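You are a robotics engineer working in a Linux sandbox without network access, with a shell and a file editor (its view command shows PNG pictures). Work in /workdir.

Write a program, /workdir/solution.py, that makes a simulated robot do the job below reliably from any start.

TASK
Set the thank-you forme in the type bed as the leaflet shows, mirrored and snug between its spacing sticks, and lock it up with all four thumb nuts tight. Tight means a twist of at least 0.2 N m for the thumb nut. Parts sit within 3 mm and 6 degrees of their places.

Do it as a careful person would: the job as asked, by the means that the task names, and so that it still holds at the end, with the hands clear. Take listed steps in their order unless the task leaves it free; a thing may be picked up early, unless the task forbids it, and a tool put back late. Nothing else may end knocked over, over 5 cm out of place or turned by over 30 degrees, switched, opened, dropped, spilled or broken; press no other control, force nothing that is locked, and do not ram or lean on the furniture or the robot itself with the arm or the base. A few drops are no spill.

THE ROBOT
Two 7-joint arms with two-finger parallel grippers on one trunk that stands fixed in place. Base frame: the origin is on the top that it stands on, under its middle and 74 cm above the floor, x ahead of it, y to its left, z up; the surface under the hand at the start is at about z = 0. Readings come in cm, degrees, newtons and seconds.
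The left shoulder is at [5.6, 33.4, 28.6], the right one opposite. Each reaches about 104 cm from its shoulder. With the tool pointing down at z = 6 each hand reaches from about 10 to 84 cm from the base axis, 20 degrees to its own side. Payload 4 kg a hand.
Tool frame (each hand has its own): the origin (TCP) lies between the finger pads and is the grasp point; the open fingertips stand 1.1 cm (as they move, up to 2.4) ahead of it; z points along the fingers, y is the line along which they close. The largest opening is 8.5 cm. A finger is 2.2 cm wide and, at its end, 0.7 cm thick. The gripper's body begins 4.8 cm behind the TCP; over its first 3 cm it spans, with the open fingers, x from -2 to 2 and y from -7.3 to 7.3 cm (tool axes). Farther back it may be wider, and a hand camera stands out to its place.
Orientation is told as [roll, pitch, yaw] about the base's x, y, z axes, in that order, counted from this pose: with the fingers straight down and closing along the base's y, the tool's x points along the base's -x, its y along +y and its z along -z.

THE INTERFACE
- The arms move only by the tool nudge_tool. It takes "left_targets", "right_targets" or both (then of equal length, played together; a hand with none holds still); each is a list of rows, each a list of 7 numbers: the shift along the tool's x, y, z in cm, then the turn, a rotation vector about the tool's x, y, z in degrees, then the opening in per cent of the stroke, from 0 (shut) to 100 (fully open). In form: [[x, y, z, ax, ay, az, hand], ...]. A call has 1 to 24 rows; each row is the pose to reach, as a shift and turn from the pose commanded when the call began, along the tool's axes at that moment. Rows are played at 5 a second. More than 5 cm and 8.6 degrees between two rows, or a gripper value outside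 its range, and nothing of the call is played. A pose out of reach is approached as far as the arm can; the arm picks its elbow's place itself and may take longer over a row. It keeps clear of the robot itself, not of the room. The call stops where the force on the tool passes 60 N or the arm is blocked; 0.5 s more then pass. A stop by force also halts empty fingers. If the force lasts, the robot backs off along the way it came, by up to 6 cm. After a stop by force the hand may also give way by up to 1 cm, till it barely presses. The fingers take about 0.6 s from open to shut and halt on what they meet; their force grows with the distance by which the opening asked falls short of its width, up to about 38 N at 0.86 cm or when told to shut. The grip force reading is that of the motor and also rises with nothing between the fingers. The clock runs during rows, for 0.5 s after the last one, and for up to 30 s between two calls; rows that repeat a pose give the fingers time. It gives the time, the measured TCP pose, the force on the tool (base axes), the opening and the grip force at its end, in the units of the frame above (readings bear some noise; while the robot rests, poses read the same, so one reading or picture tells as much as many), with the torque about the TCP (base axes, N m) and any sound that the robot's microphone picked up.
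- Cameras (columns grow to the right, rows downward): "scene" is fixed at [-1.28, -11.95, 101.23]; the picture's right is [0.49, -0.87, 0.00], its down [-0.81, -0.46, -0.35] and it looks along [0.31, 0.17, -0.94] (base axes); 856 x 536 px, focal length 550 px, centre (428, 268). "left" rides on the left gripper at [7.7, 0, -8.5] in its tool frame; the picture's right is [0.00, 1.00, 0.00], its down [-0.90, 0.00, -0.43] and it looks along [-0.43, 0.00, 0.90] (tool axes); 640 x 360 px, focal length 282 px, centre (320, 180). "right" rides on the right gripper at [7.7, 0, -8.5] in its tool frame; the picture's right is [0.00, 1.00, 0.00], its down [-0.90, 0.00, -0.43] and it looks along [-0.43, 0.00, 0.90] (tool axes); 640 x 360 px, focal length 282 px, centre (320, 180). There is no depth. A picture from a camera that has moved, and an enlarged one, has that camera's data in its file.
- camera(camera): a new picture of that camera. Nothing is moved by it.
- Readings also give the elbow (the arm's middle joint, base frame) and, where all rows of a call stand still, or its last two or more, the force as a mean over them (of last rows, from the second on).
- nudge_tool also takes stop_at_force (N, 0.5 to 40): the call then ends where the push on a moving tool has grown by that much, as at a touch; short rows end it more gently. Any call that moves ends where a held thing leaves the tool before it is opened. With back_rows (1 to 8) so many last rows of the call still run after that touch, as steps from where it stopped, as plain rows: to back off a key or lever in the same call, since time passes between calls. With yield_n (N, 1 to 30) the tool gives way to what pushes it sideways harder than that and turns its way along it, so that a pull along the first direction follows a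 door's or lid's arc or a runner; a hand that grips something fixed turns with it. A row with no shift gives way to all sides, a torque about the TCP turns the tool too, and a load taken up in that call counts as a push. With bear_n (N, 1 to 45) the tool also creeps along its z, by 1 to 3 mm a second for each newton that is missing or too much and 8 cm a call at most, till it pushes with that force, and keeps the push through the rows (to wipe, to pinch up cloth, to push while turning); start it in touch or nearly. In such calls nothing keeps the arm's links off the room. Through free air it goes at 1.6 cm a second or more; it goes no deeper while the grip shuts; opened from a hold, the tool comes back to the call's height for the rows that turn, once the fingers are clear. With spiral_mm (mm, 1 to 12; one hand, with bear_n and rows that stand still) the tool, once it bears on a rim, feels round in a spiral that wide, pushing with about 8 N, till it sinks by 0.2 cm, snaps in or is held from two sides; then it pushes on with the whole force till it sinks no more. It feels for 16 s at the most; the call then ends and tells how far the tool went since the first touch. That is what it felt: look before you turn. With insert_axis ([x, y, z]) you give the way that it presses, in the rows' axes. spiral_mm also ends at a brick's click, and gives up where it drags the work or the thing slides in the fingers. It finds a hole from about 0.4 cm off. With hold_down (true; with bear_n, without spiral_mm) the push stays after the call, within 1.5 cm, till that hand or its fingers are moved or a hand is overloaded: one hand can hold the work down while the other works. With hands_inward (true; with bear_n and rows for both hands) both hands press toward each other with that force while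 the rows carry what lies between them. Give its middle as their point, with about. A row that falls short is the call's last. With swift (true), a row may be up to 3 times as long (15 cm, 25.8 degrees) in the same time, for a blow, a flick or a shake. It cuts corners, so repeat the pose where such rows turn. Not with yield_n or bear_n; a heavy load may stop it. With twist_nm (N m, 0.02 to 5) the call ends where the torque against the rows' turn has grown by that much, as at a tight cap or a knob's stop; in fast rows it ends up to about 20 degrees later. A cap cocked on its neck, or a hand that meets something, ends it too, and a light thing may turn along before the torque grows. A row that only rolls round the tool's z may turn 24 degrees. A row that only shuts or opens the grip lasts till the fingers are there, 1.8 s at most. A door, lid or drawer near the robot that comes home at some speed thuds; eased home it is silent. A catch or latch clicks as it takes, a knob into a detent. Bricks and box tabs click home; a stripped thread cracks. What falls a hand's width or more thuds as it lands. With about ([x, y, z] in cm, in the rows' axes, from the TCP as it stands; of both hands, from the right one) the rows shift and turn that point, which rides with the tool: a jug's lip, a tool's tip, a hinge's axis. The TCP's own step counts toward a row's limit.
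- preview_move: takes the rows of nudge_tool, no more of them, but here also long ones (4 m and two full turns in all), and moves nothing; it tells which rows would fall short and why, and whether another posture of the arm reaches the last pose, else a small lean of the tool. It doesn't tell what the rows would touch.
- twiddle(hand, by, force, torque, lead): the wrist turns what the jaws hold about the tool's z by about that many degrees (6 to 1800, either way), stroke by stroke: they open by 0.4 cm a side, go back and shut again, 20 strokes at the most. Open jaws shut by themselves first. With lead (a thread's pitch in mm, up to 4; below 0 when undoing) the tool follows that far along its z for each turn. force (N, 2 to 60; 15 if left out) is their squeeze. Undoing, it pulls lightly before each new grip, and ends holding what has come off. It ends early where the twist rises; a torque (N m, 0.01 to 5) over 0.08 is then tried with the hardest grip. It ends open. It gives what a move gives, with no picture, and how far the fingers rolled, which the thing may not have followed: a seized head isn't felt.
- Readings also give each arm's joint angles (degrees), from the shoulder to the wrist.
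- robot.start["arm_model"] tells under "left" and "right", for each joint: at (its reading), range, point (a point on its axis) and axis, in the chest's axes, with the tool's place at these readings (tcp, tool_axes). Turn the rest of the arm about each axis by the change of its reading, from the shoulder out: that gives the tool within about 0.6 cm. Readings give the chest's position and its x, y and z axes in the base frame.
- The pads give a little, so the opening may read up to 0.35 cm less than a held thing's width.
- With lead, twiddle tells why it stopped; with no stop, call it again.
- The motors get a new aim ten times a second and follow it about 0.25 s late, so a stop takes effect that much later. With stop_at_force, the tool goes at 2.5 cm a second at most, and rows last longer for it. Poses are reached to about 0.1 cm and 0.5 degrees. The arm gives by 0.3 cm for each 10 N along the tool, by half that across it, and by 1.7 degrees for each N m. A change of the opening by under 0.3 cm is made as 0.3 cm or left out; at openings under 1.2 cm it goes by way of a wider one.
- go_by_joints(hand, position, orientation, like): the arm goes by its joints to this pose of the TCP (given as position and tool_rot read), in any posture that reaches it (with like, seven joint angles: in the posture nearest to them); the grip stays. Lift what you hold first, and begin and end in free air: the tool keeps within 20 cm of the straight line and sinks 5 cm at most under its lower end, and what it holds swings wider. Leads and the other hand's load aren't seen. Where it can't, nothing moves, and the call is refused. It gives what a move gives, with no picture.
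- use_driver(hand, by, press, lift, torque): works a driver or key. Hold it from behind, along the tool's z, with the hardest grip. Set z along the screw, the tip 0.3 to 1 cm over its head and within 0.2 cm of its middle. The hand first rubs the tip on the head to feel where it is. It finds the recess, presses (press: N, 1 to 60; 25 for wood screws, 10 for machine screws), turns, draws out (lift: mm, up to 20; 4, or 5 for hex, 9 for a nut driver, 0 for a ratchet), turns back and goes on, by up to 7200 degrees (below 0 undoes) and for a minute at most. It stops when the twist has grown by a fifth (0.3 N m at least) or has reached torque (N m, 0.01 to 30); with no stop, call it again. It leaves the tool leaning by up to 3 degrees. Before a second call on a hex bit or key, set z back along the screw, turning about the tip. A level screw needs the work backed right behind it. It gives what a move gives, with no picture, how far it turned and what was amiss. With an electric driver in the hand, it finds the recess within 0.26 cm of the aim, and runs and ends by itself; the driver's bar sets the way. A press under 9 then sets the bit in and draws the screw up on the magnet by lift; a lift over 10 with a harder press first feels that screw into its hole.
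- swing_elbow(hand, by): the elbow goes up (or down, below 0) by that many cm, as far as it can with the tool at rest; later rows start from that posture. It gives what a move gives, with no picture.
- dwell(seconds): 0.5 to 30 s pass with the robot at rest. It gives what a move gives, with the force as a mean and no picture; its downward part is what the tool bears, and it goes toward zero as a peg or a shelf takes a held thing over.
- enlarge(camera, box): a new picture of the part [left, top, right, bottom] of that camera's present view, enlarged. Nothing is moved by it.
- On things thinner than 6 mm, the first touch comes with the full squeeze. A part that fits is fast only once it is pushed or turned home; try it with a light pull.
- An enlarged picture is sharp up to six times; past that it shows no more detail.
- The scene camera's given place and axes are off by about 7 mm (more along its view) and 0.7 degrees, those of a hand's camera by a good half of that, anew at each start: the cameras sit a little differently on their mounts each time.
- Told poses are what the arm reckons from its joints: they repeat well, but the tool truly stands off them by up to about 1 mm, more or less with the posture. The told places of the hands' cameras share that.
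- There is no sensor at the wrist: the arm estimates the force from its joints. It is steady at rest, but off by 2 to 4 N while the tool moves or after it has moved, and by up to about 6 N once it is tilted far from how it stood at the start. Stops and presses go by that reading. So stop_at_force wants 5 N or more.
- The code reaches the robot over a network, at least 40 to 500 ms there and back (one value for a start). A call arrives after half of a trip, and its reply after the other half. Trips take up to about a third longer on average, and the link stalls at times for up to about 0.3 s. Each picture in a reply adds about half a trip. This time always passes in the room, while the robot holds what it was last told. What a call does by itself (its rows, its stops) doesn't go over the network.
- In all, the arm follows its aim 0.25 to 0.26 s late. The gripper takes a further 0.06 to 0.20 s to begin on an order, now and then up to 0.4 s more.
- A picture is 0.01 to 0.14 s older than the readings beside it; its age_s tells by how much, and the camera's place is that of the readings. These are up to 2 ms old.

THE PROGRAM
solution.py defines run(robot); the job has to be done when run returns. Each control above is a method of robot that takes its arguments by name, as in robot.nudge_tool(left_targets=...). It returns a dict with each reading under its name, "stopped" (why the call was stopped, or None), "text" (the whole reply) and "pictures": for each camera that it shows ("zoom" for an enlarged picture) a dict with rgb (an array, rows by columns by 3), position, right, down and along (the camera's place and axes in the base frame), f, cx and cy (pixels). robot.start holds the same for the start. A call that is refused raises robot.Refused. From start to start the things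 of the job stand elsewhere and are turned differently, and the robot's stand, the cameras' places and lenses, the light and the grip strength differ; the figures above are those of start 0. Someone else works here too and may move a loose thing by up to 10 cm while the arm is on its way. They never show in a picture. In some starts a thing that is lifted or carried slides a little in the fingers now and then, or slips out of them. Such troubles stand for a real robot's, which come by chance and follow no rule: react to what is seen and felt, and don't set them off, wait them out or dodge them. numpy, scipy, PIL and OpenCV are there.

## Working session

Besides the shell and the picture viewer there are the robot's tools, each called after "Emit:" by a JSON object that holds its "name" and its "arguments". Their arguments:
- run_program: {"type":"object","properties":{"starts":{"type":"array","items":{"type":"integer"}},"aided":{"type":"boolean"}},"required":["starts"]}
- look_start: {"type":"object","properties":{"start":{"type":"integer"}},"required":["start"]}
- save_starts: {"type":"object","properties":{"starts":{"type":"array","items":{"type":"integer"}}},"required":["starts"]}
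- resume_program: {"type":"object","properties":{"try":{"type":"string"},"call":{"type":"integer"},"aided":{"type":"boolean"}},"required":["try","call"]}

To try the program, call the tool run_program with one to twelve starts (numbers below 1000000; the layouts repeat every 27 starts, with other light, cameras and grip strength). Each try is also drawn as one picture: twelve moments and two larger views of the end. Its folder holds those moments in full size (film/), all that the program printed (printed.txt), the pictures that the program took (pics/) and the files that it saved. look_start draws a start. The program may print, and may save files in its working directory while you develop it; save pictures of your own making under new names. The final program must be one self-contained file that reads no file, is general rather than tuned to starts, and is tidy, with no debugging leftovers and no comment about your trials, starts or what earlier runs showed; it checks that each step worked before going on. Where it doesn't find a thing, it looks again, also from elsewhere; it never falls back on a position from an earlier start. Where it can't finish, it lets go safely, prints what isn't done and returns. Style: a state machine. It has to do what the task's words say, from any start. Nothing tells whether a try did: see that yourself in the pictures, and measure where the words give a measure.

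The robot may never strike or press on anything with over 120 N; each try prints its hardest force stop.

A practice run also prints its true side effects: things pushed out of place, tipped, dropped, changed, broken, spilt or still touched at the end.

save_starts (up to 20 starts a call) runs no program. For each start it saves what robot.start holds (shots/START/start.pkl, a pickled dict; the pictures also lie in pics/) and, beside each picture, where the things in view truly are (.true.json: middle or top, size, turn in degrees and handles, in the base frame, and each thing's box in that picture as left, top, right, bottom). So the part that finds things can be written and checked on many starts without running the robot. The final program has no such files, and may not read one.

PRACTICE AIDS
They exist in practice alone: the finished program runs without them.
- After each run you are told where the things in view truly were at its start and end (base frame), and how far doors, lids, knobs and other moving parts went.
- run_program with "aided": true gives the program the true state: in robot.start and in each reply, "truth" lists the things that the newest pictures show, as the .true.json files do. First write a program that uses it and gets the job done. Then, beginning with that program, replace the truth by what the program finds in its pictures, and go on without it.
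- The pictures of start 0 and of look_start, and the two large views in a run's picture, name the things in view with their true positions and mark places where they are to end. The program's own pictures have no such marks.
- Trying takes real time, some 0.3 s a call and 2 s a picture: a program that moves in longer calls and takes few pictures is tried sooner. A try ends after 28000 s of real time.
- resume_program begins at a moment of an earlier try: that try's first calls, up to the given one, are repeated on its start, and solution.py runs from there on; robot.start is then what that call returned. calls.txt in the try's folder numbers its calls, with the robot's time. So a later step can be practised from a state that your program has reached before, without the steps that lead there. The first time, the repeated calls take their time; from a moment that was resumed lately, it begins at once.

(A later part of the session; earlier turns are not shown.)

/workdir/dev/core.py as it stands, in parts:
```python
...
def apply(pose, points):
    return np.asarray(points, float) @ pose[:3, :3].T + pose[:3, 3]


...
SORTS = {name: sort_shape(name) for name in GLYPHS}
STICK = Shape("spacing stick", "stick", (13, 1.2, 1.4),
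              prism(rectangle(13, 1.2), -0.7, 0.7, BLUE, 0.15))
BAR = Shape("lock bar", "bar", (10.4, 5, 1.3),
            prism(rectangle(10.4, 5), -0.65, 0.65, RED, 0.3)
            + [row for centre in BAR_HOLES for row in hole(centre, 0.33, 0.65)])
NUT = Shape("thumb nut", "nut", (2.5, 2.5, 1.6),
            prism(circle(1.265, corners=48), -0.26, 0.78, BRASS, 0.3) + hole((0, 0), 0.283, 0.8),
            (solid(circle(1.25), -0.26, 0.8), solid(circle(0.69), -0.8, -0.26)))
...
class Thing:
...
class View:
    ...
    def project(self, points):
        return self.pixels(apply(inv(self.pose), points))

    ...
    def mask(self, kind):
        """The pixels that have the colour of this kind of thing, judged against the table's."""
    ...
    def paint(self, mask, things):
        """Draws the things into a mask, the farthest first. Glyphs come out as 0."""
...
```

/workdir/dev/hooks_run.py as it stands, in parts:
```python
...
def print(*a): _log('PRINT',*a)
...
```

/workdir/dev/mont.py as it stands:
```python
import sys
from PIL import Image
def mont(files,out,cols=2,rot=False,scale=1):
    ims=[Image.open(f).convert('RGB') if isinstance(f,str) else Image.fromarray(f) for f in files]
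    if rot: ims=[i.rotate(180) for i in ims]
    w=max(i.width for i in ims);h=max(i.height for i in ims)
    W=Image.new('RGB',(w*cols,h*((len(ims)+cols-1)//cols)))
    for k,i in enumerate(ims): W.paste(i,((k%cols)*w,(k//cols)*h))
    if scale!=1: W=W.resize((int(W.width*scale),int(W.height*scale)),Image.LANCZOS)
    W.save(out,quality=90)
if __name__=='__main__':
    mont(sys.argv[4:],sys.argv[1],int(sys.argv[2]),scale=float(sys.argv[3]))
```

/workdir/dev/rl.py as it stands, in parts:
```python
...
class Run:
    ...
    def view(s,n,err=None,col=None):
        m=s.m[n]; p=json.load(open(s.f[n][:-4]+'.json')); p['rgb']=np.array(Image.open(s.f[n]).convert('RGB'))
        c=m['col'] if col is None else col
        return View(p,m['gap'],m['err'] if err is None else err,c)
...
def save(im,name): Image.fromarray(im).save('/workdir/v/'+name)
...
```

Emit:
{"name": "run_program", "arguments": {"starts": [0,1,2,3,4,5,6,7,8,9,10,11], "aided": true}}

```text
start 0: the program ran to its end; ended at 1639 s after 884 calls; force stops 0; side effects: none; picture: runs/013_start0/film.png
truly, at the start (base frame, cm): spacing stick middle [21.5, -13.6, 0.7], turned -115.0 degrees; letter t type middle [33.3, 30.8, 1.7], turned -89.0 degrees; letter h type middle [40.1, 42.9, 1.7], turned 91.0 degrees; letter a type middle [26.4, 24.7, 1.7], turned -86.0 degrees; letter n type middle [26.2, 36.7, 1.7], turned -89.0 degrees; letter k type middle [40.4, 24.9, 1.7], turned 89.0 degrees; spacing stick middle [29.7, -19.1, 0.7], turned -78.0 degrees; heart ornament middle [33.1, 42.8, 1.7], turned -93.0 degrees; letter y type middle [40.2, 36.9, 1.7], turned -89.0 degrees; letter o type middle [26.3, 30.7, 1.7], turned -87.0 degrees; letter u type middle [33.4, 24.8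, 1.7], turned 91.0 degrees; heart ornament middle [26.1, 42.7, 1.7], turned 95.0 degrees; spacing stick middle [39.3, -14.9, 0.7], turned -105.0 degrees; lock bar middle [50.0, -9.5, 0.7], turned 177.0 degrees; lock bar middle [50.8, -23.0, 0.7], turned 60.0 degrees; thumb nut middle [21.1, -22.9, 0.8], turned -74.0 degrees
truly, at the end (base frame, cm): spacing stick middle [36.8, 2.9, 1.7], turned -89.0 degrees; letter t type middle [43.7, -2.4, 2.2], turned -90.0 degrees; letter h type middle [43.7, 0.1, 2.2], turned -90.0 degrees; letter a type middle [43.7, 2.9, 2.2], turned -90.0 degrees; letter n type middle [43.7, 5.5, 2.2], turned -90.0 degrees; letter k type middle [43.7, 8.0, 2.2], turned -90.0 degrees; spacing stick middle [41.4, 2.9, 1.7], turned -89.0 degrees; heart ornament middle [39.1, -2.5, 2.2], turned -89.0 degrees; letter y type middle [39.1, 0.1, 2.2], turned -89.0 degrees; letter o type middle [39.1, 2.7, 2.2], turned -89.0 degrees; letter u type middle [39.1, 5.6, 2.2], turned -89.0 degrees; heart ornament middle [39.0, 8.3, 2.2], turned -89.0 degrees; spacing stick middle [46.0, 2.9, 1.7], turned -90.0 degrees; lock bar middle [41.4, 12.0, 1.7], turned -180.0 degrees; lock bar middle [33.6, 3.0, 1.7], turned -90.0 degrees; thumb nut middle [38.2, 13.2, 3.7], turned -16.0 degrees

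start 1: the program ran to its end; ended at 2683 s after 1176 calls; force stops 0; side effects: none; picture: runs/013_start1/film.png
truly, at the start (base frame, cm): spacing stick middle [13.9, 10.9, 0.7], turned -136.0 degrees; letter t type middle [54.1, 36.9, 1.7], turned -145.0 degrees; letter h type middle [68.0, 38.0, 1.7], turned 35.0 degrees; letter a type middle [45.2, 39.2, 1.7], turned -142.0 degrees; letter n type middle [55.1, 46.0, 1.7], turned -145.0 degrees; letter k type middle [53.2, 27.7, 1.7], turned 33.0 degrees; spacing stick middle [15.3, 8.0, 0.7], turned -135.0 degrees; heart ornament middle [64.0, 43.7, 1.7], turned -149.0 degrees; letter y type middle [63.1, 34.6, 1.7], turned -145.0 degrees; letter o type middle [50.1, 42.6, 1.7], turned -143.0 degrees; letter u type middle [49.2, 33.4, 1.7], turned 35.0 degrees; heart ornament middle [60.0, 49.5, 1.7], turned 39.0 degrees; spacing stick middle [28.0, -3.5, 0.7], turned 62.0 degrees; lock bar middle [21.6, 27.9, 0.7], turned 100.0 degrees; lock bar middle [8.7, 20.3, 0.7], turned -142.0 degrees; thumb nut middle [2.3, 8.3, 0.8], turned -172.0 degrees
truly, at the end (base frame, cm): spacing stick middle [38.4, 15.2, 1.7], turned -135.0 degrees; letter t type middle [36.3, 9.8, 2.2], turned -135.0 degrees; letter h type middle [38.1, 11.6, 2.2], turned -135.0 degrees; letter a type middle [40.0, 13.5, 2.2], turned -135.0 degrees; letter n type middle [41.9, 15.3, 2.2], turned -135.0 degrees; letter k type middle [43.7, 17.2, 2.2], turned -135.0 degrees; spacing stick middle [41.7, 11.9, 1.7], turned -135.0 degrees; heart ornament middle [32.9, 13.0, 2.2], turned -135.0 degrees; letter y type middle [34.7, 14.8, 2.2], turned -135.0 degrees; letter o type middle [36.7, 16.7, 2.2],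 turned 45.0 degrees; letter u type middle [38.7, 18.7, 2.2], turned -135.0 degrees; heart ornament middle [40.6, 20.6, 2.2], turned -135.0 degrees; spacing stick middle [25.7, -10.7, 0.7], turned 62.0 degrees; lock bar middle [21.6, 27.9, 0.7], turned 100.0 degrees; lock bar middle [8.7, 20.3, 0.7], turned -142.0 degrees; thumb nut middle [2.3, 8.3, 0.8], turned -172.0 degrees

start 2: the program ran to its end; ended at 4104 s after 1625 calls; force stops 0; side effects: none; picture: runs/013_start2/film.png
truly, at the start (base frame, cm): spacing stick middle [22.4, 24.1, 0.7], turned -103.0 degrees; letter t type middle [55.5, 46.0, 1.7], turned -114.0 degrees; letter h type middle [66.7, 54.2, 1.7], turned 66.0 degrees; letter a type middle [46.7, 43.4, 1.7], turned -111.0 degrees; letter n type middle [51.5, 54.4, 1.7], turned -114.0 degrees; letter k type middle [59.5, 37.7, 1.7], turned 64.0 degrees; spacing stick middle [15.1, 8.3, 0.7], turned -145.0 degrees; heart ornament middle [60.3, 57.0, 1.7], turned -118.0 degrees; letter y type middle [64.3, 48.7, 1.7], turned -114.0 degrees; letter o type middle [49.1, 48.9, 1.7], turned -112.0 degrees; letter u type middle [53.1, 40.6, 1.7], turned 66.0 degrees; heart ornament middle [53.9, 59.8, 1.7], turned 70.0 degrees; spacing stick middle [22.0, 8.4, 0.7], turned -137.0 degrees; lock bar middle [30.4, 4.9, 0.7], turned 121.0 degrees; lock bar middle [4.2, -9.5, 0.7], turned -131.0 degrees; thumb nut middle [1.6, 11.4, 0.8], turned -121.0 degrees
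truly, at the end (base frame, cm): spacing stick middle [42.0, 18.7, 1.7], turned -135.0 degrees; letter t type middle [39.8, 13.3, 2.2], turned -135.0 degrees; letter h type middle [41.6, 15.1, 2.2], turned -135.0 degrees; letter a type middle [43.6, 17.0, 2.2], turned -135.0 degrees; letter n type middle [45.4, 18.9, 2.2], turned -135.0 degrees; letter k type middle [47.2, 20.7, 2.2], turned -135.0 degrees; spacing stick middle [26.7, 18.1, 2.2], turned -142.0 degrees; heart ornament middle [44.1, 24.1, 2.2], turned -135.0 degrees; letter y type middle [38.3, 18.3, 2.2], turned -135.0 degrees; letter o type middle [40.2, 20.2, 2.2], turned -135.0 degrees; letter u type middle [42.2, 22.2, 2.2], turned -135.0 degrees; heart ornament middle [36.5, 16.5, 2.2], turned -135.0 degrees; spacing stick middle [45.2, 15.5, 1.7], turned 45.0 degrees; lock bar middle [30.4, 4.9, 0.7], turned 121.0 degrees; lock bar middle [4.2, -9.5, 0.7], turned -131.0 degrees; thumb nut middle [1.6, 11.4, 0.8], turned -121.0 degrees

start 3: the program ran to its end; ended at 3277 s after 1635 calls; force stops 0; side effects: none; picture: runs/013_start3/film.png
truly, at the start (base frame, cm): spacing stick middle [11.9, 19.3, 0.7], turned -136.0 degrees; letter t type middle [59.7, 49.7, 1.7], turned -161.0 degrees; letter h type middle [73.3, 46.9, 1.7], turned 19.0 degrees; letter a type middle [51.7, 54.4, 1.7], turned -158.0 degrees; letter n type middle [63.1, 58.3, 1.7], turned -161.0 degrees; letter k type middle [56.2, 41.2, 1.7], turned 17.0 degrees; spacing stick middle [15.7, 17.3, 0.7], turned -124.0 degrees; heart ornament middle [71.0, 53.6, 1.7], turned -165.0 degrees; letter y type middle [67.6, 45.0, 1.7], turned -161.0 degrees; letter o type middle [57.4, 56.3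, 1.7], turned -159.0 degrees; letter u type middle [54.0, 47.8, 1.7], turned 19.0 degrees; heart ornament middle [68.8, 60.2, 1.7], turned 23.0 degrees; spacing stick middle [27.7, 13.3, 0.7], turned -117.0 degrees; lock bar middle [21.1, 39.7, 0.7], turned -24.0 degrees; lock bar middle [18.2, -10.4, 0.7], turned -17.0 degrees; thumb nut middle [5.4, 19.2, 0.8], turned -135.0 degrees
truly, at the end (base frame, cm): spacing stick middle [12.0, 19.2, 0.7], turned -133.0 degrees; letter t type middle [39.8, 20.4, 2.2], turned -135.0 degrees; letter h type middle [41.6, 22.2, 2.2], turned -135.0 degrees; letter a type middle [43.6, 24.1, 2.2], turned -135.0 degrees; letter n type middle [45.4, 26.0, 2.2], turned -135.0 degrees; letter k type middle [47.3, 27.8, 2.2], turned -135.0 degrees; spacing stick middle [42.0, 25.8, 1.7], turned -135.0 degrees; heart ornament middle [36.5, 23.6, 2.2], turned -135.0 degrees; letter y type middle [38.3, 25.4, 2.2], turned -135.0 degrees; letter o type middle [40.2, 27.3, 2.2], turned 45.0 degrees; letter u type middle [42.2, 29.3, 2.2], turned -135.0 degrees; heart ornament middle [44.1, 31.2, 2.2], turned -135.0 degrees; spacing stick middle [45.2, 22.5, 1.7], turned -135.0 degrees; lock bar middle [21.1, 39.7, 0.7], turned -24.0 degrees; lock bar middle [18.2, -10.4, 0.7], turned -17.0 degrees; thumb nut middle [5.4, 19.2, 0.8], turned -135.0 degrees

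start 4: the program ran to its end; ended at 2437 s after 917 calls; force stops 0; side effects: none; picture: runs/013_start4/film.png
truly, at the start (base frame, cm): spacing stick middle [19.2, -20.8, 0.7], turned -83.0 degrees; letter t type middle [28.6, 28.6, 1.7], turned -91.0 degrees; letter h type middle [35.9, 40.4, 1.7], turned 89.0 degrees; letter n type middle [21.7, 34.7, 1.7], turned -91.0 degrees; letter k type middle [35.5, 22.4, 1.7], turned 87.0 degrees; spacing stick middle [24.7, -23.0, 0.7], turned -81.0 degrees; heart ornament middle [28.9, 40.6, 1.7], turned -95.0 degrees; letter y type middle [35.7, 34.4, 1.7], turned -91.0 degrees; letter o type middle [21.6, 28.7, 1.7], turned -89.0 degrees; letter u type middle [28.5, 22.6, 1.7], turned 89.0 degrees; heart ornament middle [21.9, 40.7, 1.7], turned 93.0 degrees; spacing stick middle [32.7, -19.3, 0.7], turned 124.0 degrees; lock bar middle [9.0, -18.1, 0.7], turned -106.0 degrees; lock bar middle [55.0, -38.8, 0.7], turned 8.0 degrees; thumb nut middle [31.4, -41.4, 0.8], turned -98.0 degrees; thumb nut middle [16.3, -32.1, 0.8], turned -120.0 degrees
truly, at the end (base frame, cm): spacing stick middle [31.8, -2.1, 1.7], turned -90.0 degrees; letter t type middle [38.7, -7.4, 2.2], turned -90.0 degrees; letter h type middle [38.7, -4.8, 2.2], turned -90.0 degrees; letter a type middle [38.7, -2.1, 2.2], turned -90.0 degrees; letter n type middle [38.7, 0.5, 2.2], turned -90.0 degrees; letter k type middle [38.7, 3.1, 2.2], turned -90.0 degrees; spacing stick middle [36.4, -2.1, 1.7], turned -90.0 degrees; heart ornament middle [34.1, -7.5, 2.2], turned -90.0 degrees; letter y type middle [34.1, -5.0, 2.2], turned -90.0 degrees; letter o type middle [34.1, -2.3, 2.2], turned 90.0 degrees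; letter u type middle [34.1, 0.5, 2.2], turned -90.0 degrees; heart ornament middle [34.1, 3.2, 2.2], turned -90.0 degrees; spacing stick middle [41.0, -2.1, 1.7], turned 90.0 degrees; lock bar middle [36.4, 7.0, 1.7], turned 180.0 degrees; lock bar middle [28.6, -2.1, 1.7], turned -90.0 degrees; thumb nut middle [27.4, -5.3, 3.1], turned -37.0 degrees

start 5: the program ran to its end; ended at 2155 s after 1070 calls; force stops 0; side effects: none; picture: runs/013_start5/film.png
truly, at the start (base frame, cm): spacing stick middle [21.4, 20.7, 0.7], turned -121.0 degrees; letter t type middle [58.6, 51.2, 1.7], turned -155.0 degrees; letter h type middle [72.5, 49.9, 1.7], turned 25.0 degrees; letter a type middle [50.3, 55.0, 1.7], turned -152.0 degrees; letter n type middle [61.1, 60.1, 1.7], turned -155.0 degrees; letter k type middle [56.2, 42.3, 1.7], turned 23.0 degrees; spacing stick middle [21.3, 14.2, 0.7], turned -135.0 degrees; heart ornament middle [69.5, 56.2, 1.7], turned -159.0 degrees; letter y type middle [67.0, 47.4, 1.7], turned -155.0 degrees; letter o type middle [55.7, 57.5, 1.7], turned -153.0 degrees; letter u type middle [53.2, 48.7, 1.7], turned 25.0 degrees; heart ornament middle [66.6, 62.6, 1.7], turned 29.0 degrees; spacing stick middle [26.8, 12.1, 0.7], turned -136.0 degrees; lock bar middle [29.2, 32.0, 0.7], turned -129.0 degrees; lock bar middle [19.0, -14.9, 0.7], turned 147.0 degrees; thumb nut middle [27.1, 5.4, 0.8], turned -124.0 degrees
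truly, at the end (base frame, cm): spacing stick middle [48.7, 19.0, 1.7], turned -135.0 degrees; letter t type middle [43.3, 16.8, 2.2], turned -135.0 degrees; letter h type middle [45.1, 18.6, 2.2], turned -135.0 degrees; letter a type middle [47.1, 20.6, 2.2], turned -135.0 degrees; letter n type middle [48.9, 22.4, 2.2], turned -135.0 degrees; letter k type middle [50.7, 24.2, 2.2], turned -135.0 degrees; spacing stick middle [42.3, 25.5, 1.7], turned -135.0 degrees; heart ornament middle [40.0, 20.0, 2.2], turned -135.0 degrees; letter y type middle [41.8, 21.8, 2.2], turned -135.0 degrees; letter o type middle [43.7, 23.7, 2.2], turned 45.0 degrees; letter u type middle [45.7, 25.7, 2.2], turned -135.0 degrees; heart ornament middle [47.7, 27.7, 2.2], turned -135.0 degrees; spacing stick middle [45.5, 22.2, 1.7], turned 45.0 degrees; lock bar middle [51.9, 28.7, 1.7], turned 136.0 degrees; lock bar middle [40.0, 27.9, 1.7], turned -135.0 degrees; thumb nut middle [55.0, 27.3, 3.7], turned 37.0 degrees

start 6: the program ran to its end; ended at 1775 s after 978 calls; force stops 0; side effects: none; picture: runs/013_start6/film.png
truly, at the start (base frame, cm): spacing stick middle [17.5, 17.2, 0.7], turned -106.0 degrees; letter t type middle [53.6, 44.9, 1.7], turned -135.0 degrees; letter h type middle [67.0, 48.6, 1.7], turned 45.0 degrees; letter a type middle [44.4, 45.6, 1.7], turned -132.0 degrees; letter n type middle [52.8, 54.1, 1.7], turned -135.0 degrees; letter k type middle [54.4, 35.7, 1.7], turned 43.0 degrees; spacing stick middle [23.9, 12.2, 0.7], turned -150.0 degrees; heart ornament middle [62.0, 53.5, 1.7], turned -139.0 degrees; letter y type middle [62.8, 44.3, 1.7], turned -135.0 degrees; letter o type middle [48.6, 49.8, 1.7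], turned -133.0 degrees; letter u type middle [49.4, 40.7, 1.7], turned 45.0 degrees; heart ornament middle [57.1, 58.4, 1.7], turned 49.0 degrees; spacing stick middle [30.0, 5.0, 0.7], turned 58.0 degrees; lock bar middle [25.8, 31.2, 0.7], turned 75.0 degrees; lock bar middle [36.9, -6.5, 0.7], turned -95.0 degrees; thumb nut middle [8.7, 10.4, 0.8], turned -135.0 degrees
truly, at the end (base frame, cm): spacing stick middle [42.2, 18.5, 1.7], turned -135.0 degrees; letter t type middle [43.4, 9.8, 2.2], turned -135.0 degrees; letter h type middle [45.2, 11.6, 2.2], turned -135.0 degrees; letter a type middle [47.1, 13.5, 2.2], turned -135.0 degrees; letter n type middle [48.9, 15.4, 2.2], turned -135.0 degrees; letter k type middle [50.8, 17.2, 2.2], turned -135.0 degrees; spacing stick middle [45.5, 15.2, 1.7], turned -135.0 degrees; heart ornament middle [40.0, 13.0, 2.2], turned -135.0 degrees; letter y type middle [41.8, 14.8, 2.2], turned -135.0 degrees; letter o type middle [43.7, 16.7, 2.2], turned 45.0 degrees; letter u type middle [45.7, 18.7, 2.2], turned -135.0 degrees; heart ornament middle [47.7, 20.7, 2.2], turned -135.0 degrees; spacing stick middle [48.8, 11.9, 1.7], turned -135.0 degrees; lock bar middle [51.9, 21.6, 1.7], turned 135.0 degrees; lock bar middle [39.9, 20.8, 1.7], turned -135.0 degrees; thumb nut middle [8.7, 10.4, 0.8], turned -135.0 degrees

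start 7: the program ran to its end; ended at 1595 s after 819 calls; force stops 0; side effects: none; picture: runs/013_start7/film.png
truly, at the start (base frame, cm): spacing stick middle [24.4, 26.4, 0.7], turned -127.0 degrees; letter t type middle [68.3, 43.7, 1.7], turned -127.0 degrees; letter h type middle [81.1, 49.1, 1.7], turned 53.0 degrees; letter a type middle [59.1, 43.1, 1.7], turned -124.0 degrees; letter n type middle [66.4, 52.7, 1.7], turned -127.0 degrees; letter k type middle [70.3, 34.7, 1.7], turned 51.0 degrees; spacing stick middle [24.9, 18.7, 0.7], turned -131.0 degrees; heart ornament middle [75.6, 53.3, 1.7], turned -131.0 degrees; letter y type middle [77.5, 44.3, 1.7], turned -127.0 degrees; letter o type middle [62.7, 47.9, 1.7], turned -125.0 degrees; letter u type middle [64.7, 38.9, 1.7], turned 53.0 degrees; heart ornament middle [70.0, 57.5, 1.7], turned 57.0 degrees; spacing stick middle [30.3, 14.4, 0.7], turned -131.0 degrees; lock bar middle [41.7, 12.4, 0.7], turned -70.0 degrees; lock bar middle [36.8, -2.7, 0.7], turned 34.0 degrees; thumb nut middle [17.2, 25.6, 0.8], turned -129.0 degrees
truly, at the end (base frame, cm): spacing stick middle [49.0, 25.8, 1.7], turned -135.0 degrees; letter t type middle [46.9, 20.4, 2.2], turned -135.0 degrees; letter h type middle [48.7, 22.2, 2.2], turned -135.0 degrees; letter a type middle [50.6, 24.1, 2.2], turned -135.0 degrees; letter n type middle [52.5, 26.0, 2.2], turned -135.0 degrees; letter k type middle [54.3, 27.8, 2.2], turned -135.0 degrees; spacing stick middle [45.7, 29.1, 1.7], turned -135.0 degrees; heart ornament middle [51.2, 31.2, 2.2], turned -136.0 degrees; letter y type middle [45.3, 25.4, 2.2], turned -135.0 degrees; letter o type middle [47.2, 27.3, 2.2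], turned -135.0 degrees; letter u type middle [49.2, 29.3, 2.2], turned -135.0 degrees; heart ornament middle [43.5, 23.6, 2.2], turned -135.0 degrees; spacing stick middle [52.3, 22.5, 1.7], turned -135.0 degrees; lock bar middle [55.4, 32.2, 1.7], turned 135.0 degrees; lock bar middle [47.9, 5.6, 0.7], turned 47.0 degrees; thumb nut middle [17.2, 25.6, 0.8], turned -129.0 degrees

start 8: the program ran to its end; ended at 3519 s after 1372 calls; force stops 0; side effects: none; picture: runs/013_start8/film.png
truly, at the start (base frame, cm): spacing stick middle [12.7, -12.0, 0.7], turned -97.0 degrees; letter t type middle [35.4, 28.0, 1.7], turned -70.0 degrees; letter h type middle [37.9, 41.6, 1.7], turned 110.0 degrees; letter a type middle [30.8, 20.0, 1.7], turned -67.0 degrees; letter n type middle [26.8, 31.3, 1.7], turned -70.0 degrees; letter k type middle [44.0, 24.7, 1.7], turned 108.0 degrees; spacing stick middle [23.3, -19.4, 0.7], turned -83.0 degrees; heart ornament middle [31.3, 39.3, 1.7], turned -74.0 degrees; letter y type middle [39.9, 36.0, 1.7], turned -70.0 degrees; letter o type middle [28.8, 25.6, 1.7], turned -68.0 degrees; letter u type middle [37.4, 22.3, 1.7], turned 110.0 degrees; heart ornament middle [24.7, 36.9, 1.7], turned 114.0 degrees; spacing stick middle [28.1, -25.3, 0.7], turned -80.0 degrees; lock bar middle [37.9, -18.8, 0.7], turned -131.0 degrees; lock bar middle [0.0, -15.4, 0.7], turned 119.0 degrees; thumb nut middle [22.3, -36.3, 0.8], turned -52.0 degrees
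truly, at the end (base frame, cm): spacing stick middle [31.8, -2.1, 1.7], turned -90.0 degrees; letter t type middle [38.8, -7.4, 2.2], turned -90.0 degrees; letter h type middle [38.8, -4.8, 2.2], turned -90.0 degrees; letter a type middle [38.8, -2.1, 2.2], turned -90.0 degrees; letter n type middle [38.8, 0.5, 2.2], turned -90.0 degrees; letter k type middle [38.7, 3.1, 2.2], turned -90.0 degrees; spacing stick middle [41.1, -2.1, 1.7], turned -90.0 degrees; heart ornament middle [34.1, 3.2, 2.2], turned -90.0 degrees; letter y type middle [34.2, -5.0, 2.2], turned -90.0 degrees; letter o type middle [34.2, -2.3, 2.2], turned -90.0 degrees; letter u type middle [34.1, 0.5, 2.2], turned -90.0 degrees; heart ornament middle [34.2, -7.5, 2.2], turned -90.0 degrees; spacing stick middle [36.5, -2.1, 1.7], turned -90.0 degrees; lock bar middle [36.4, 7.0, 1.7], turned -180.0 degrees; lock bar middle [28.6, -2.1, 1.7], turned -90.0 degrees; thumb nut middle [27.4, -5.3, 3.1], turned 140.0 degrees

start 9: the program ran to its end; ended at 3767 s after 1592 calls; force stops 0; side effects: none; picture: runs/013_start9/film.png
truly, at the start (base frame, cm): spacing stick middle [28.5, 30.0, 0.7], turned -160.0 degrees; letter t type middle [67.6, 41.5, 1.7], turned -136.0 degrees; letter h type middle [81.1, 44.9, 1.7], turned 44.0 degrees; letter a type middle [58.4, 42.3, 1.7], turned -133.0 degrees; letter n type middle [67.0, 50.7, 1.7], turned -136.0 degrees; letter k type middle [68.2, 32.3, 1.7], turned 42.0 degrees; spacing stick middle [30.3, 21.0, 0.7], turned -134.0 degrees; heart ornament middle [76.2, 49.9, 1.7], turned -140.0 degrees; letter y type middle [76.8, 40.7, 1.7], turned -136.0 degrees; letter o type middle [62.7, 46.5, 1.7], turned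 -134.0 degrees; letter u type middle [63.3, 37.3, 1.7], turned 44.0 degrees; heart ornament middle [71.3, 54.9, 1.7], turned 48.0 degrees; spacing stick middle [29.5, 12.2, 0.7], turned -156.0 degrees; lock bar middle [44.9, 8.8, 0.7], turned 152.0 degrees; lock bar middle [41.5, -0.7, 0.7], turned -52.0 degrees; thumb nut middle [17.8, 7.0, 0.8], turned 155.0 degrees
truly, at the end (base frame, cm): spacing stick middle [40.8, 28.5, 0.7], turned -142.0 degrees; letter t type middle [50.4, 16.8, 2.2], turned -135.0 degrees; letter h type middle [52.2, 18.6, 2.2], turned -135.0 degrees; letter a type middle [54.2, 20.6, 2.2], turned -135.0 degrees; letter n type middle [56.0, 22.4, 2.2], turned -135.0 degrees; letter k type middle [57.8, 24.2, 2.2], turned -135.0 degrees; spacing stick middle [55.8, 19.0, 1.7], turned -135.0 degrees; heart ornament middle [47.1, 20.0, 2.2], turned -135.0 degrees; letter y type middle [48.9, 21.8, 2.2], turned -135.0 degrees; letter o type middle [50.8, 23.7, 2.2], turned -135.0 degrees; letter u type middle [52.8, 25.7, 2.2], turned -135.0 degrees; heart ornament middle [54.7, 27.6, 2.2], turned -135.0 degrees; spacing stick middle [52.6, 22.2, 1.7], turned -135.0 degrees; lock bar middle [44.9, 8.8, 0.7], turned 152.0 degrees; lock bar middle [41.5, -0.7, 0.7], turned -52.0 degrees; thumb nut middle [17.8, 7.0, 0.8], turned 155.0 degrees

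start 10: the program ran to its end; ended at 4396 s after 1606 calls; force stops 0; side effects: none; picture: runs/013_start10/film.png
truly, at the start (base frame, cm): spacing stick middle [19.6, 29.9, 0.7], turned -97.0 degrees; letter t type middle [64.4, 47.4, 1.7], turned -164.0 degrees; letter h type middle [77.9, 44.0, 1.7], turned 16.0 degrees; letter a type middle [56.7, 52.4, 1.7], turned -161.0 degrees; letter n type middle [68.2, 55.8, 1.7], turned -164.0 degrees; letter k type middle [60.6, 39.0, 1.7], turned 14.0 degrees; spacing stick middle [20.4, 13.9, 0.7], turned -167.0 degrees; heart ornament middle [75.9, 50.7, 1.7], turned -168.0 degrees; letter y type middle [72.1, 42.3, 1.7], turned -164.0 degrees; letter o type middle [62.4, 54.1, 1.7], turned -162.0 degrees; letter u type middle [58.6, 45.7, 1.7], turned 16.0 degrees; heart ornament middle [74.0, 57.4, 1.7], turned 20.0 degrees; spacing stick middle [24.5, 7.0, 0.7], turned -127.0 degrees; lock bar middle [40.5, 6.1, 0.7], turned -8.0 degrees; lock bar middle [26.8, -19.4, 0.7], turned 40.0 degrees; thumb nut middle [11.1, 0.4, 0.8], turned -88.0 degrees
truly, at the end (base frame, cm): spacing stick middle [52.3, 15.4, 1.7], turned -135.0 degrees; letter t type middle [46.9, 13.3, 2.2], turned -135.0 degrees; letter h type middle [48.7, 15.1, 2.2], turned -135.0 degrees; letter a type middle [50.6, 17.0, 2.2], turned -135.0 degrees; letter n type middle [52.5, 18.9, 2.2], turned -135.0 degrees; letter k type middle [54.3, 20.7, 2.2], turned -135.0 degrees; spacing stick middle [17.2, 20.2, 0.7], turned -163.0 degrees; heart ornament middle [75.9, 50.7, 1.7], turned -168.0 degrees; letter y type middle [72.1, 42.3, 1.7], turned -164.0 degrees; letter o type middle [62.4, 54.1, 1.7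], turned -162.0 degrees; letter u type middle [58.6, 45.7, 1.7], turned 16.0 degrees; heart ornament middle [74.0, 57.4, 1.7], turned 20.0 degrees; spacing stick middle [24.2, 7.3, 0.6], turned -117.0 degrees; lock bar middle [40.5, 6.1, 0.7], turned -8.0 degrees; lock bar middle [26.8, -19.4, 0.7], turned 40.0 degrees; thumb nut middle [11.1, 0.4, 0.8], turned -88.0 degrees

start 11: the program ran to its end; ended at 2940 s after 1197 calls; force stops 0; side effects: none; picture: runs/013_start11/film.png
truly, at the start (base frame, cm): spacing stick middle [16.6, 18.1, 0.7], turned -175.0 degrees; letter t type middle [51.9, 42.9, 1.7], turned -154.0 degrees; letter h type middle [65.7, 42.0, 1.7], turned 26.0 degrees; letter a type middle [43.4, 46.5, 1.7], turned -151.0 degrees; letter n type middle [54.1, 51.9, 1.7], turned -154.0 degrees; letter k type middle [49.6, 34.0, 1.7], turned 24.0 degrees; spacing stick middle [17.2, 5.9, 0.7], turned -153.0 degrees; heart ornament middle [62.6, 48.3, 1.7], turned -158.0 degrees; letter y type middle [60.3, 39.3, 1.7], turned -154.0 degrees; letter o type middle [48.7, 49.2, 1.7], turned -152.0 degrees; letter u type middle [46.5, 40.3, 1.7], turned 26.0 degrees; heart ornament middle [59.5, 54.6, 1.7], turned 30.0 degrees; spacing stick middle [23.9, 3.2, 0.7], turned -126.0 degrees; lock bar middle [29.8, -2.8, 0.7], turned -156.0 degrees; lock bar middle [6.2, -18.2, 0.7], turned 137.0 degrees; thumb nut middle [7.7, -8.4, 0.8], turned 144.0 degrees
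truly, at the end (base frame, cm): spacing stick middle [37.1, 14.3, 1.7], turned -135.0 degrees; letter t type middle [38.2, 5.6, 2.2], turned -135.0 degrees; letter h type middle [40.0, 7.5, 2.2], turned -135.0 degrees; letter a type middle [42.0, 9.4, 2.2], turned -135.0 degrees; letter n type middle [43.8, 11.2, 2.2], turned -135.0 degrees; letter k type middle [45.6, 13.0, 2.2], turned -135.0 degrees; spacing stick middle [40.3, 11.0, 1.7], turned -135.0 degrees; heart ornament middle [34.9, 8.8, 2.2], turned -135.0 degrees; letter y type middle [36.7, 10.6, 2.2], turned -135.0 degrees; letter o type middle [38.6, 12.5, 2.2], turned 45.0 degrees; letter u type middle [40.6, 14.5, 2.2], turned -135.0 degrees; heart ornament middle [42.5, 16.4, 2.2], turned -135.0 degrees; spacing stick middle [43.6, 7.7, 1.7], turned -135.0 degrees; lock bar middle [46.7, 17.4, 1.7], turned 135.0 degrees; lock bar middle [34.8, 16.5, 1.7], turned -135.0 degrees; thumb nut middle [7.7, -8.4, 0.8], turned 144.0 degrees
```

```bash
cd /workdir/dev && mkdir -p old13 && cp p*.py old13/ && cat > sm.py <<'EOF'
import sys,re,glob
run=sys.argv[1]; starts=sys.argv[2:] or sorted((d.split('start')[1] for d in glob.glob('/workdir/runs/%03d_*'%int(run))),key=int)
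AB=dict(choose='',approach='a',pick='p',carry='c',put_down='d',slide_sort='s',push_stick='u',check='k',accept='',search='S',recover='R',inspect='I',tamp='T',lay_bar='b',start_nut='n',tighten='t',drag='D',finish='F',find_bed='f',calibrate='C',survey='V')
for s in starts:
    out=[]; cur=None; tr={}
    for l in open('/workdir/runs/%03d_start%s/log.txt'%(int(run),s)):
        if l.startswith('STATE'):
            m=re.match(r'STATE (\w+) (.*)#(\d+)',l); lab=m[2].strip().replace('spacing ','').replace(' in line ','').replace('thumb ','').replace(' lock bar','').replace(' ','')
            if lab!=cur: cur=lab; out.append([lab,m[3],''])
            out[-1][2]+=AB.get(m[1],'?')
        elif l.startswith('INJECTED'): out[-1][2]+='*'
        elif l.startswith('PRINT') and 'injected' not in l:
            out[-1][2]+='!'; k=re.sub(r'stopped in row \d+ \(\w+ hand\): |; the commanded.*','',l[6:].strip())[:70]; tr[k]=tr.get(k,0)+1
        elif l.startswith(('Traceback','END')) or 'Error' in l: tr[l.strip()[:60]]=1
    print(s,' '.join('%s#%s:%s'%(a,n,q if len(q)<46 else q[:38]+'..'+q[-6:]) for a,n,q in out if q not in('apcduk','apcdapsk','apcbk','apcnktk','apcnkt','fCV','Iapcbk')),'\n    ',tr)
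EOF
python3 sm.py 13
```

```text
0 H1#131:apc*RSapcdapsk A1#204:Iapcdapsk U2#384:apc*RSapcdapsk side#510:IS K1#549:apsk side#560:Iapc*RSIapcdaapcbk nut3#691:apc*RSaaap!RSap!RSIaaaaaap!RSaSapcnkt nut4#851:apcnktIF! 
     {'pick: the fingers did not close squarely on the thumb nut': 3, 'The forme is set and locked up.': 1, 'END real 1865': 1}
1 stick1#74:aSapcduk H1#181:apcdaSapsk stick3#485:SSSSSSSSSSSSSSSSF! 
     {'Not done: spacing stick 3, side lock bar, foot lock bar, thumb nut 1, ': 1, 'END real 2706': 1}
2 T1#104:apc*RSapcdapsk H1#175:Iaapcdapsk K1#252:apc*RSapcdapsk Y2#382:apc*RSIapcdapsk O2#458:apc*RSapskSapcdapsk U2#578:Iapcdapsk stick3#637:apc*RSISSSSSSSSSSSSSSSF! 
     {'Not done: spacing stick 3, side lock bar, foot lock bar, thumb nut 1, ': 1, 'END real 4091': 1}
3 A1#148:apc*RSapcdapsk N1#217:Iapcdapsk K1#244:Sapcdapsk Y2#426:apc*RSapcdapsk heart2#545:apc*RSapsk stick3#605:Iapc!RSSSSSSSSSSSSSSSSF! 
     {'carry: the held thing left the tool': 1, 'Not done: spacing stick 3, side lock bar, foot lock bar, thumb nut 1, ': 1, 'END real 3458': 1}
4 O2#319:apc!RSapc!RSapcdapsk U2#439:Iapcdapsk heart2#477:aSapcdapsk side#577:Iapcdapcbk nut2#666:apc!RSaSaSaaSaSapcdapcdapcnktk nut3#829:apcdapcnktk nut4#872:apcnktkIF! 
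     {'carry: the held thing left the tool': 3, 'The forme is set and locked up.': 1, 'END real 3362': 1}
5 stick1#77:apc*RSapcduk H1#203:apc*RSapsk A1#261:Iapcdapsk N1#287:apc*RSapsk K1#344:Iapcdapsk heart2#402:aSapc*RSapcdIapcdapcdapcdapsk Y2#562:apc*RSapcdapcdapcdapsk heart2#708:apc*RSapcdapsk side#810:Iapcdapcbk nut1#869:apc*RSaaSaapcdIaSapcdapcnkt nut4#1039:apcnktIF! 
     {'The forme is set and locked up.': 1, 'END real 2270': 1}
6 stick1#78:apc*RSapcduk N1#198:Sapcdapsk K1#255:apc*RSapsk stick2#315:Iapcduk Y2#371:apc*RSapcdapsk O2#440:apc*RSapcdapcdapsk U2#527:apc*RSapcdapsk heart2#605:apc*RSapsk stick3#665:Iapcduk side#711:Iapcdapcbk foot#758:apc*RSapcbk nut1#798:Iapcnkt nut2#829:apc*RSaaaapcdIaSaSaaaaaaaaaF! 
     {'Not done: thumb nut 2, thumb nut 3, thumb nut 4.': 1, 'END real 2224': 1}
7 H1#125:SaSapcdapsk side#470:Iapc!RSapc!RSIapcdaapcbk foot#579:SSSSSSSSSSSSSSSSF! 
     {'carry: the held thing left the tool': 2, 'Not done: foot lock bar, thumb nut 1, thumb nut 2, thumb nut 3, thumb ': 1, 'END real 1875': 1}
8 H1#137:Sapcdapsk foot#490:aDSapcdapc!RSIapcdaapcbk nut3#647:apcdapc!RSapcnktk nut4#761:SSSSSSSapcdaapcdapcnktkIF 
     {'carry: the held thing left the tool': 2, 'Traceback (most recent call last):': 1, "if _time.time()-_T0>_LIMIT: raise RuntimeError('development ": 1, 'RuntimeError: development time limit': 1, 'END real 4205': 1}
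9 stick1#74:apc*RSapcduk H1#147:apc*RSIaaapcdapcdapcdapsk A1#254:apc*RSapcdapsk N1#326:Iapc*RSapsk K1#387:Iapcdapsk heart2#443:apc*RSapcdapsk Y2#512:Iapc*RSapsk O2#577:Iapcdapsk stick3#655:apc*RSISSSSSSSSSSSSSSSF! 
     {'Not done: spacing stick 3, side lock bar, foot lock bar, thumb nut 1, ': 1, 'END real 3812': 1}
10 stick1#78:apc!RSaSaSaSaSap!RSaSaSapcduk K1#792:Saapcdapsk stick2#912:SSSSSaSSSS 
     {'carry: the held thing left the tool': 1, 'pick: the fingers did not close squarely on the spacing stick': 1, 'Traceback (most recent call last):': 1, "if _time.time()-_T0>_LIMIT: raise RuntimeError('development ": 1, 'RuntimeError: development time limit': 1, 'END real 4220': 1}
11 H1#130:apcdaSaSaSaSaSaSapsk A1#381:Sapcdapsk K1#460:aSapcdapsk side#697:IapcbkS foot#785:apcdapcbk nut1#818:apcnktkSapcn!Rcdapcn!Rcdapcn!Rcdapcn!R..n!Rcda 
     {'start_nut: the thumb nut did not go onto its stud': 9, 'carry: the held thing left the tool': 1, 'pick: the fingers did not close squarely on the thumb nut': 1, 'Traceback (most recent call last):': 1, "if _time.time()-_T0>_LIMIT: raise RuntimeError('development ": 1, 'RuntimeError: development time limit': 1, 'END real 4220': 1}
```

```bash
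cd /workdir/dev && cat > ex.py <<'EOF'
import pickle,glob,sys,numpy as np
from core import *
def load(run):
    out=[]
    for d in sorted(glob.glob('/workdir/runs/%03d_*'%run),key=lambda d:int(d.split('start')[1])):
        for e in pickle.load(open(d+'/exam.pkl','rb')):
            e['start']=int(d.split('start')[1]); e['run']=run; nm={'heart':'heart ornament'}.get(e['shape'],e['shape'] if len(e['shape'])>1 else 'letter %s type'%e['shape'].lower())
            c=[u for u in e['truth'] if u['name']==nm and norm(u['centre']-e['pose'][:3,3])<4.5]
            e['u']=min(c,key=lambda u:norm(u['centre']-e['result'][:3,3])) if c else None; out.append(e)
    return out
if __name__=='__main__':
    E=load(int(sys.argv[1]))
    for s in sorted({e['start'] for e in E}):
        for real in (1,0):
            L=[e for e in E if e['start']==s and bool(e['u'])==real]
            if L: print(s,'real ' if real else 'false',' '.join('%s%s%d%s'%(e['shape'][-3:],'.' if e['how']=='near' else ':',100*e['q'],'/%d'%e['u']['tilt'] if real and e['u']['tilt']>3 else '') for e in L[:22]),len(L))
EOF
python3 ex.py 13
```

```text
0 real  H:94/27 H.91/27 U:93 K:70 bar:91/30 bar.94/30 6
0 false nut:79 nut.84 nut.83 nut.88 nut:81 nut.69 nut:79 nut.83 nut.89 nut.88 nut.75 nut.75 nut.74 nut:81 nut.-48 nut:79 16
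1 real  ick:31 ick:33 H:88 ick:31 ick:38 ick:30 ick:36 ick:39 ick:30 ick:41 ick:31 ick:30 ick:30 ick:31 ick:36 ick:31 ick:31 ick:39 ick:36 ick:39 ick:33 ick:39 43
1 false ick:42 ick:29 ick:42 3
2 real  T:91 K:89 Y:94 O:84 O:92 ick:41/14 ick:41/14 ick:41/14 ick:40/14 ick:41/14 ick:42/14 ick:42/14 ick:39/14 ick:-8 ick:44/14 ick:40/14 ick:42/14 ick:41/14 ick:42/14 ick:41/14 ick:41/14 ick:42/14 81
3 real  A:94 Y:96 art:87 ick:34 ick:41 ick:35 ick:34 ick:35 ick:40 ick:33 ick:34 ick:36 ick:42 ick:10 ick:39 ick:40 ick:35 ick:31 ick:38 ick:33 ick:36 ick:32 67
3 false K:99 ick:32 ick:33 3
4 real  O:90 O:95 art:87 3
4 false nut:80 nut.42 nut:79 nut.41 nut:79 nut.76 nut.-15 nut:78 nut.30 nut:78 nut.66 nut.70 12
5 real  ick:37 ick:39 ick:35 ick:33 ick:32 H:91 N:86 art:87 art:99/180 art.100/180 art.100/90 art.89/90 Y:97/90 Y.92/90 Y.97/90 art:89 nut:72 nut.71 nut.-25 nut:72 nut.72 nut.91 24
6 real  ick:74/6 ick.82/6 N:89 K:90 Y:91 O:97/90 O.88/90 U:90 art:81 bar:95 10
6 false nut:87 nut.77 nut.83 nut.83 nut.79 nut.30 nut:70 nut:83 nut.-11 nut:63 nut.81 nut.86 nut.84 nut.85 nut.84 nut.84 nut.84 nut.84 nut.84 19
7 real  H:83 H:90 bar:86 bar:85 bar:94/16 bar.97/16 bar:46 bar:37 bar:52 bar:86 bar:87 bar:47 bar:87 bar:89 bar:43 bar:87 bar:89 bar:37 bar:45 bar:87 bar:84 bar:86 28
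7 false bar:42 1
8 real  H:84 bar:79 bar:89/21 bar.96/21 nut:54/90 nut:53/90 nut:53/90 nut:54/90 nut:55/90 nut:55/90 nut:53/90 nut:58/90 nut:54/90 nut:54/90 nut:53/90 nut:54/90 nut:53/90 nut:53/90 nut:54/90 nut:53/90 nut:53/90 nut:54/90 37
8 false nut:58 nut:40 nut:60 nut:62 nut:75 nut:60 nut:16 nut:53 nut:56 nut:54 nut:59 nut:45 nut:62 nut:50 nut:57 nut:55 nut:39 nut:43 nut:61 nut:56 nut:81 nut:57 26
9 real  ick:60/15 ick.86/15 H:91/90 H.95/90 H.99/90 H.99/90 H.97/90 A:95 N:77 art:87 Y:94 ick:38 ick:38 ick:38 ick:37 ick:39 ick:51 ick:39 ick:39 ick:37 ick:52 ick:37 76
9 false ick:39 1
10 real  ick:60/90 ick:54/90 ick:55/90 ick:54/90 ick:52/90 ick:61/90 ick:53/90 ick:17 ick:17 ick:53/90 ick:52/90 ick:16 ick:60/90 ick:17 ick:52/90 ick:53/90 ick:17 ick:52/90 ick:60/90 ick:19 ick:52/90 ick:52/90 108
10 false K:71 ick:46 ick:33 3
11 real  H:82 H:83 H:81 H:83 H:84 H:90 A:87 K:91 bar:37 bar:58 bar:72 11
11 false bar:0 bar:-72 bar:-57 bar:0 nut:33 nut:18 nut:52 nut:80 nut:26 nut:60 nut.63 nut.62 nut:28 nut:32 nut:19 nut:23 16
```

```bash
cd /workdir/dev && cat > exv.py <<'EOF'
from rl import *
from ex import load
SH={x.name:x for x in [*SORTS.values(),STICK,BAR,NUT]}
_R={}
def views(e):
    R=_R.setdefault((e['run'],e['start']),None) or Run(e['run'],e['start']); _R[e['run'],e['start']]=R
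    return [R.view(n) for n in e['views']]
def tile(v,sh,pose,size=200,mask=True):
    px=v.project(apply(pose,sh.corners)); c=px.mean(0); h=max(np.ptp(px,axis=0).max()*0.62,20)
    Mx=np.array([[size/2/h,0,-(c[0]-h)*size/2/h],[0,size/2/h,-(c[1]-h)*size/2/h]])
    W=lambda a:cv2.warpAffine(a,Mx,(size,size))
    im=W(v.rgb.astype(np.uint8)); p=W(v.paint(np.zeros_like(v.clear),[Thing(sh,pose)])*255)>127
    ed=cv2.morphologyEx(p.astype(np.uint8),cv2.MORPH_GRADIENT,np.ones((2,2)))>0
    if not mask: im[ed]=(255,0,255); return im
    m=np.dstack([W(v.mask(sh.kind)*170+v.clear*50)]*3); m[ed]=(255,0,255)
    return np.vstack([im,m])
def sheet(es,name,size=170):
    T=[tile(v,SH[e['shape']],e['result'],size) for e in es for v in views(e)]
    while len(T)%9: T.append(T[0]*0)
    save(np.vstack([np.hstack(T[i:i+9]) for i in range(0,len(T),9)]),name)
if __name__=='__main__':
    E=load(13); f=lambda s,n,k=0:[e for e in E if e['start']==s and e['shape'].endswith(n) and e['how']=='anywhere'][k]
    sheet([f(1,'ick'),f(2,'ick'),f(10,'ick'),f(0,'nut'),f(4,'nut'),f(8,'nut',3),f(6,'nut'),f(7,'bar',3),f(11,'bar',1)],'a.png')
EOF
python3 exv.py
```

```text
(no output)
```

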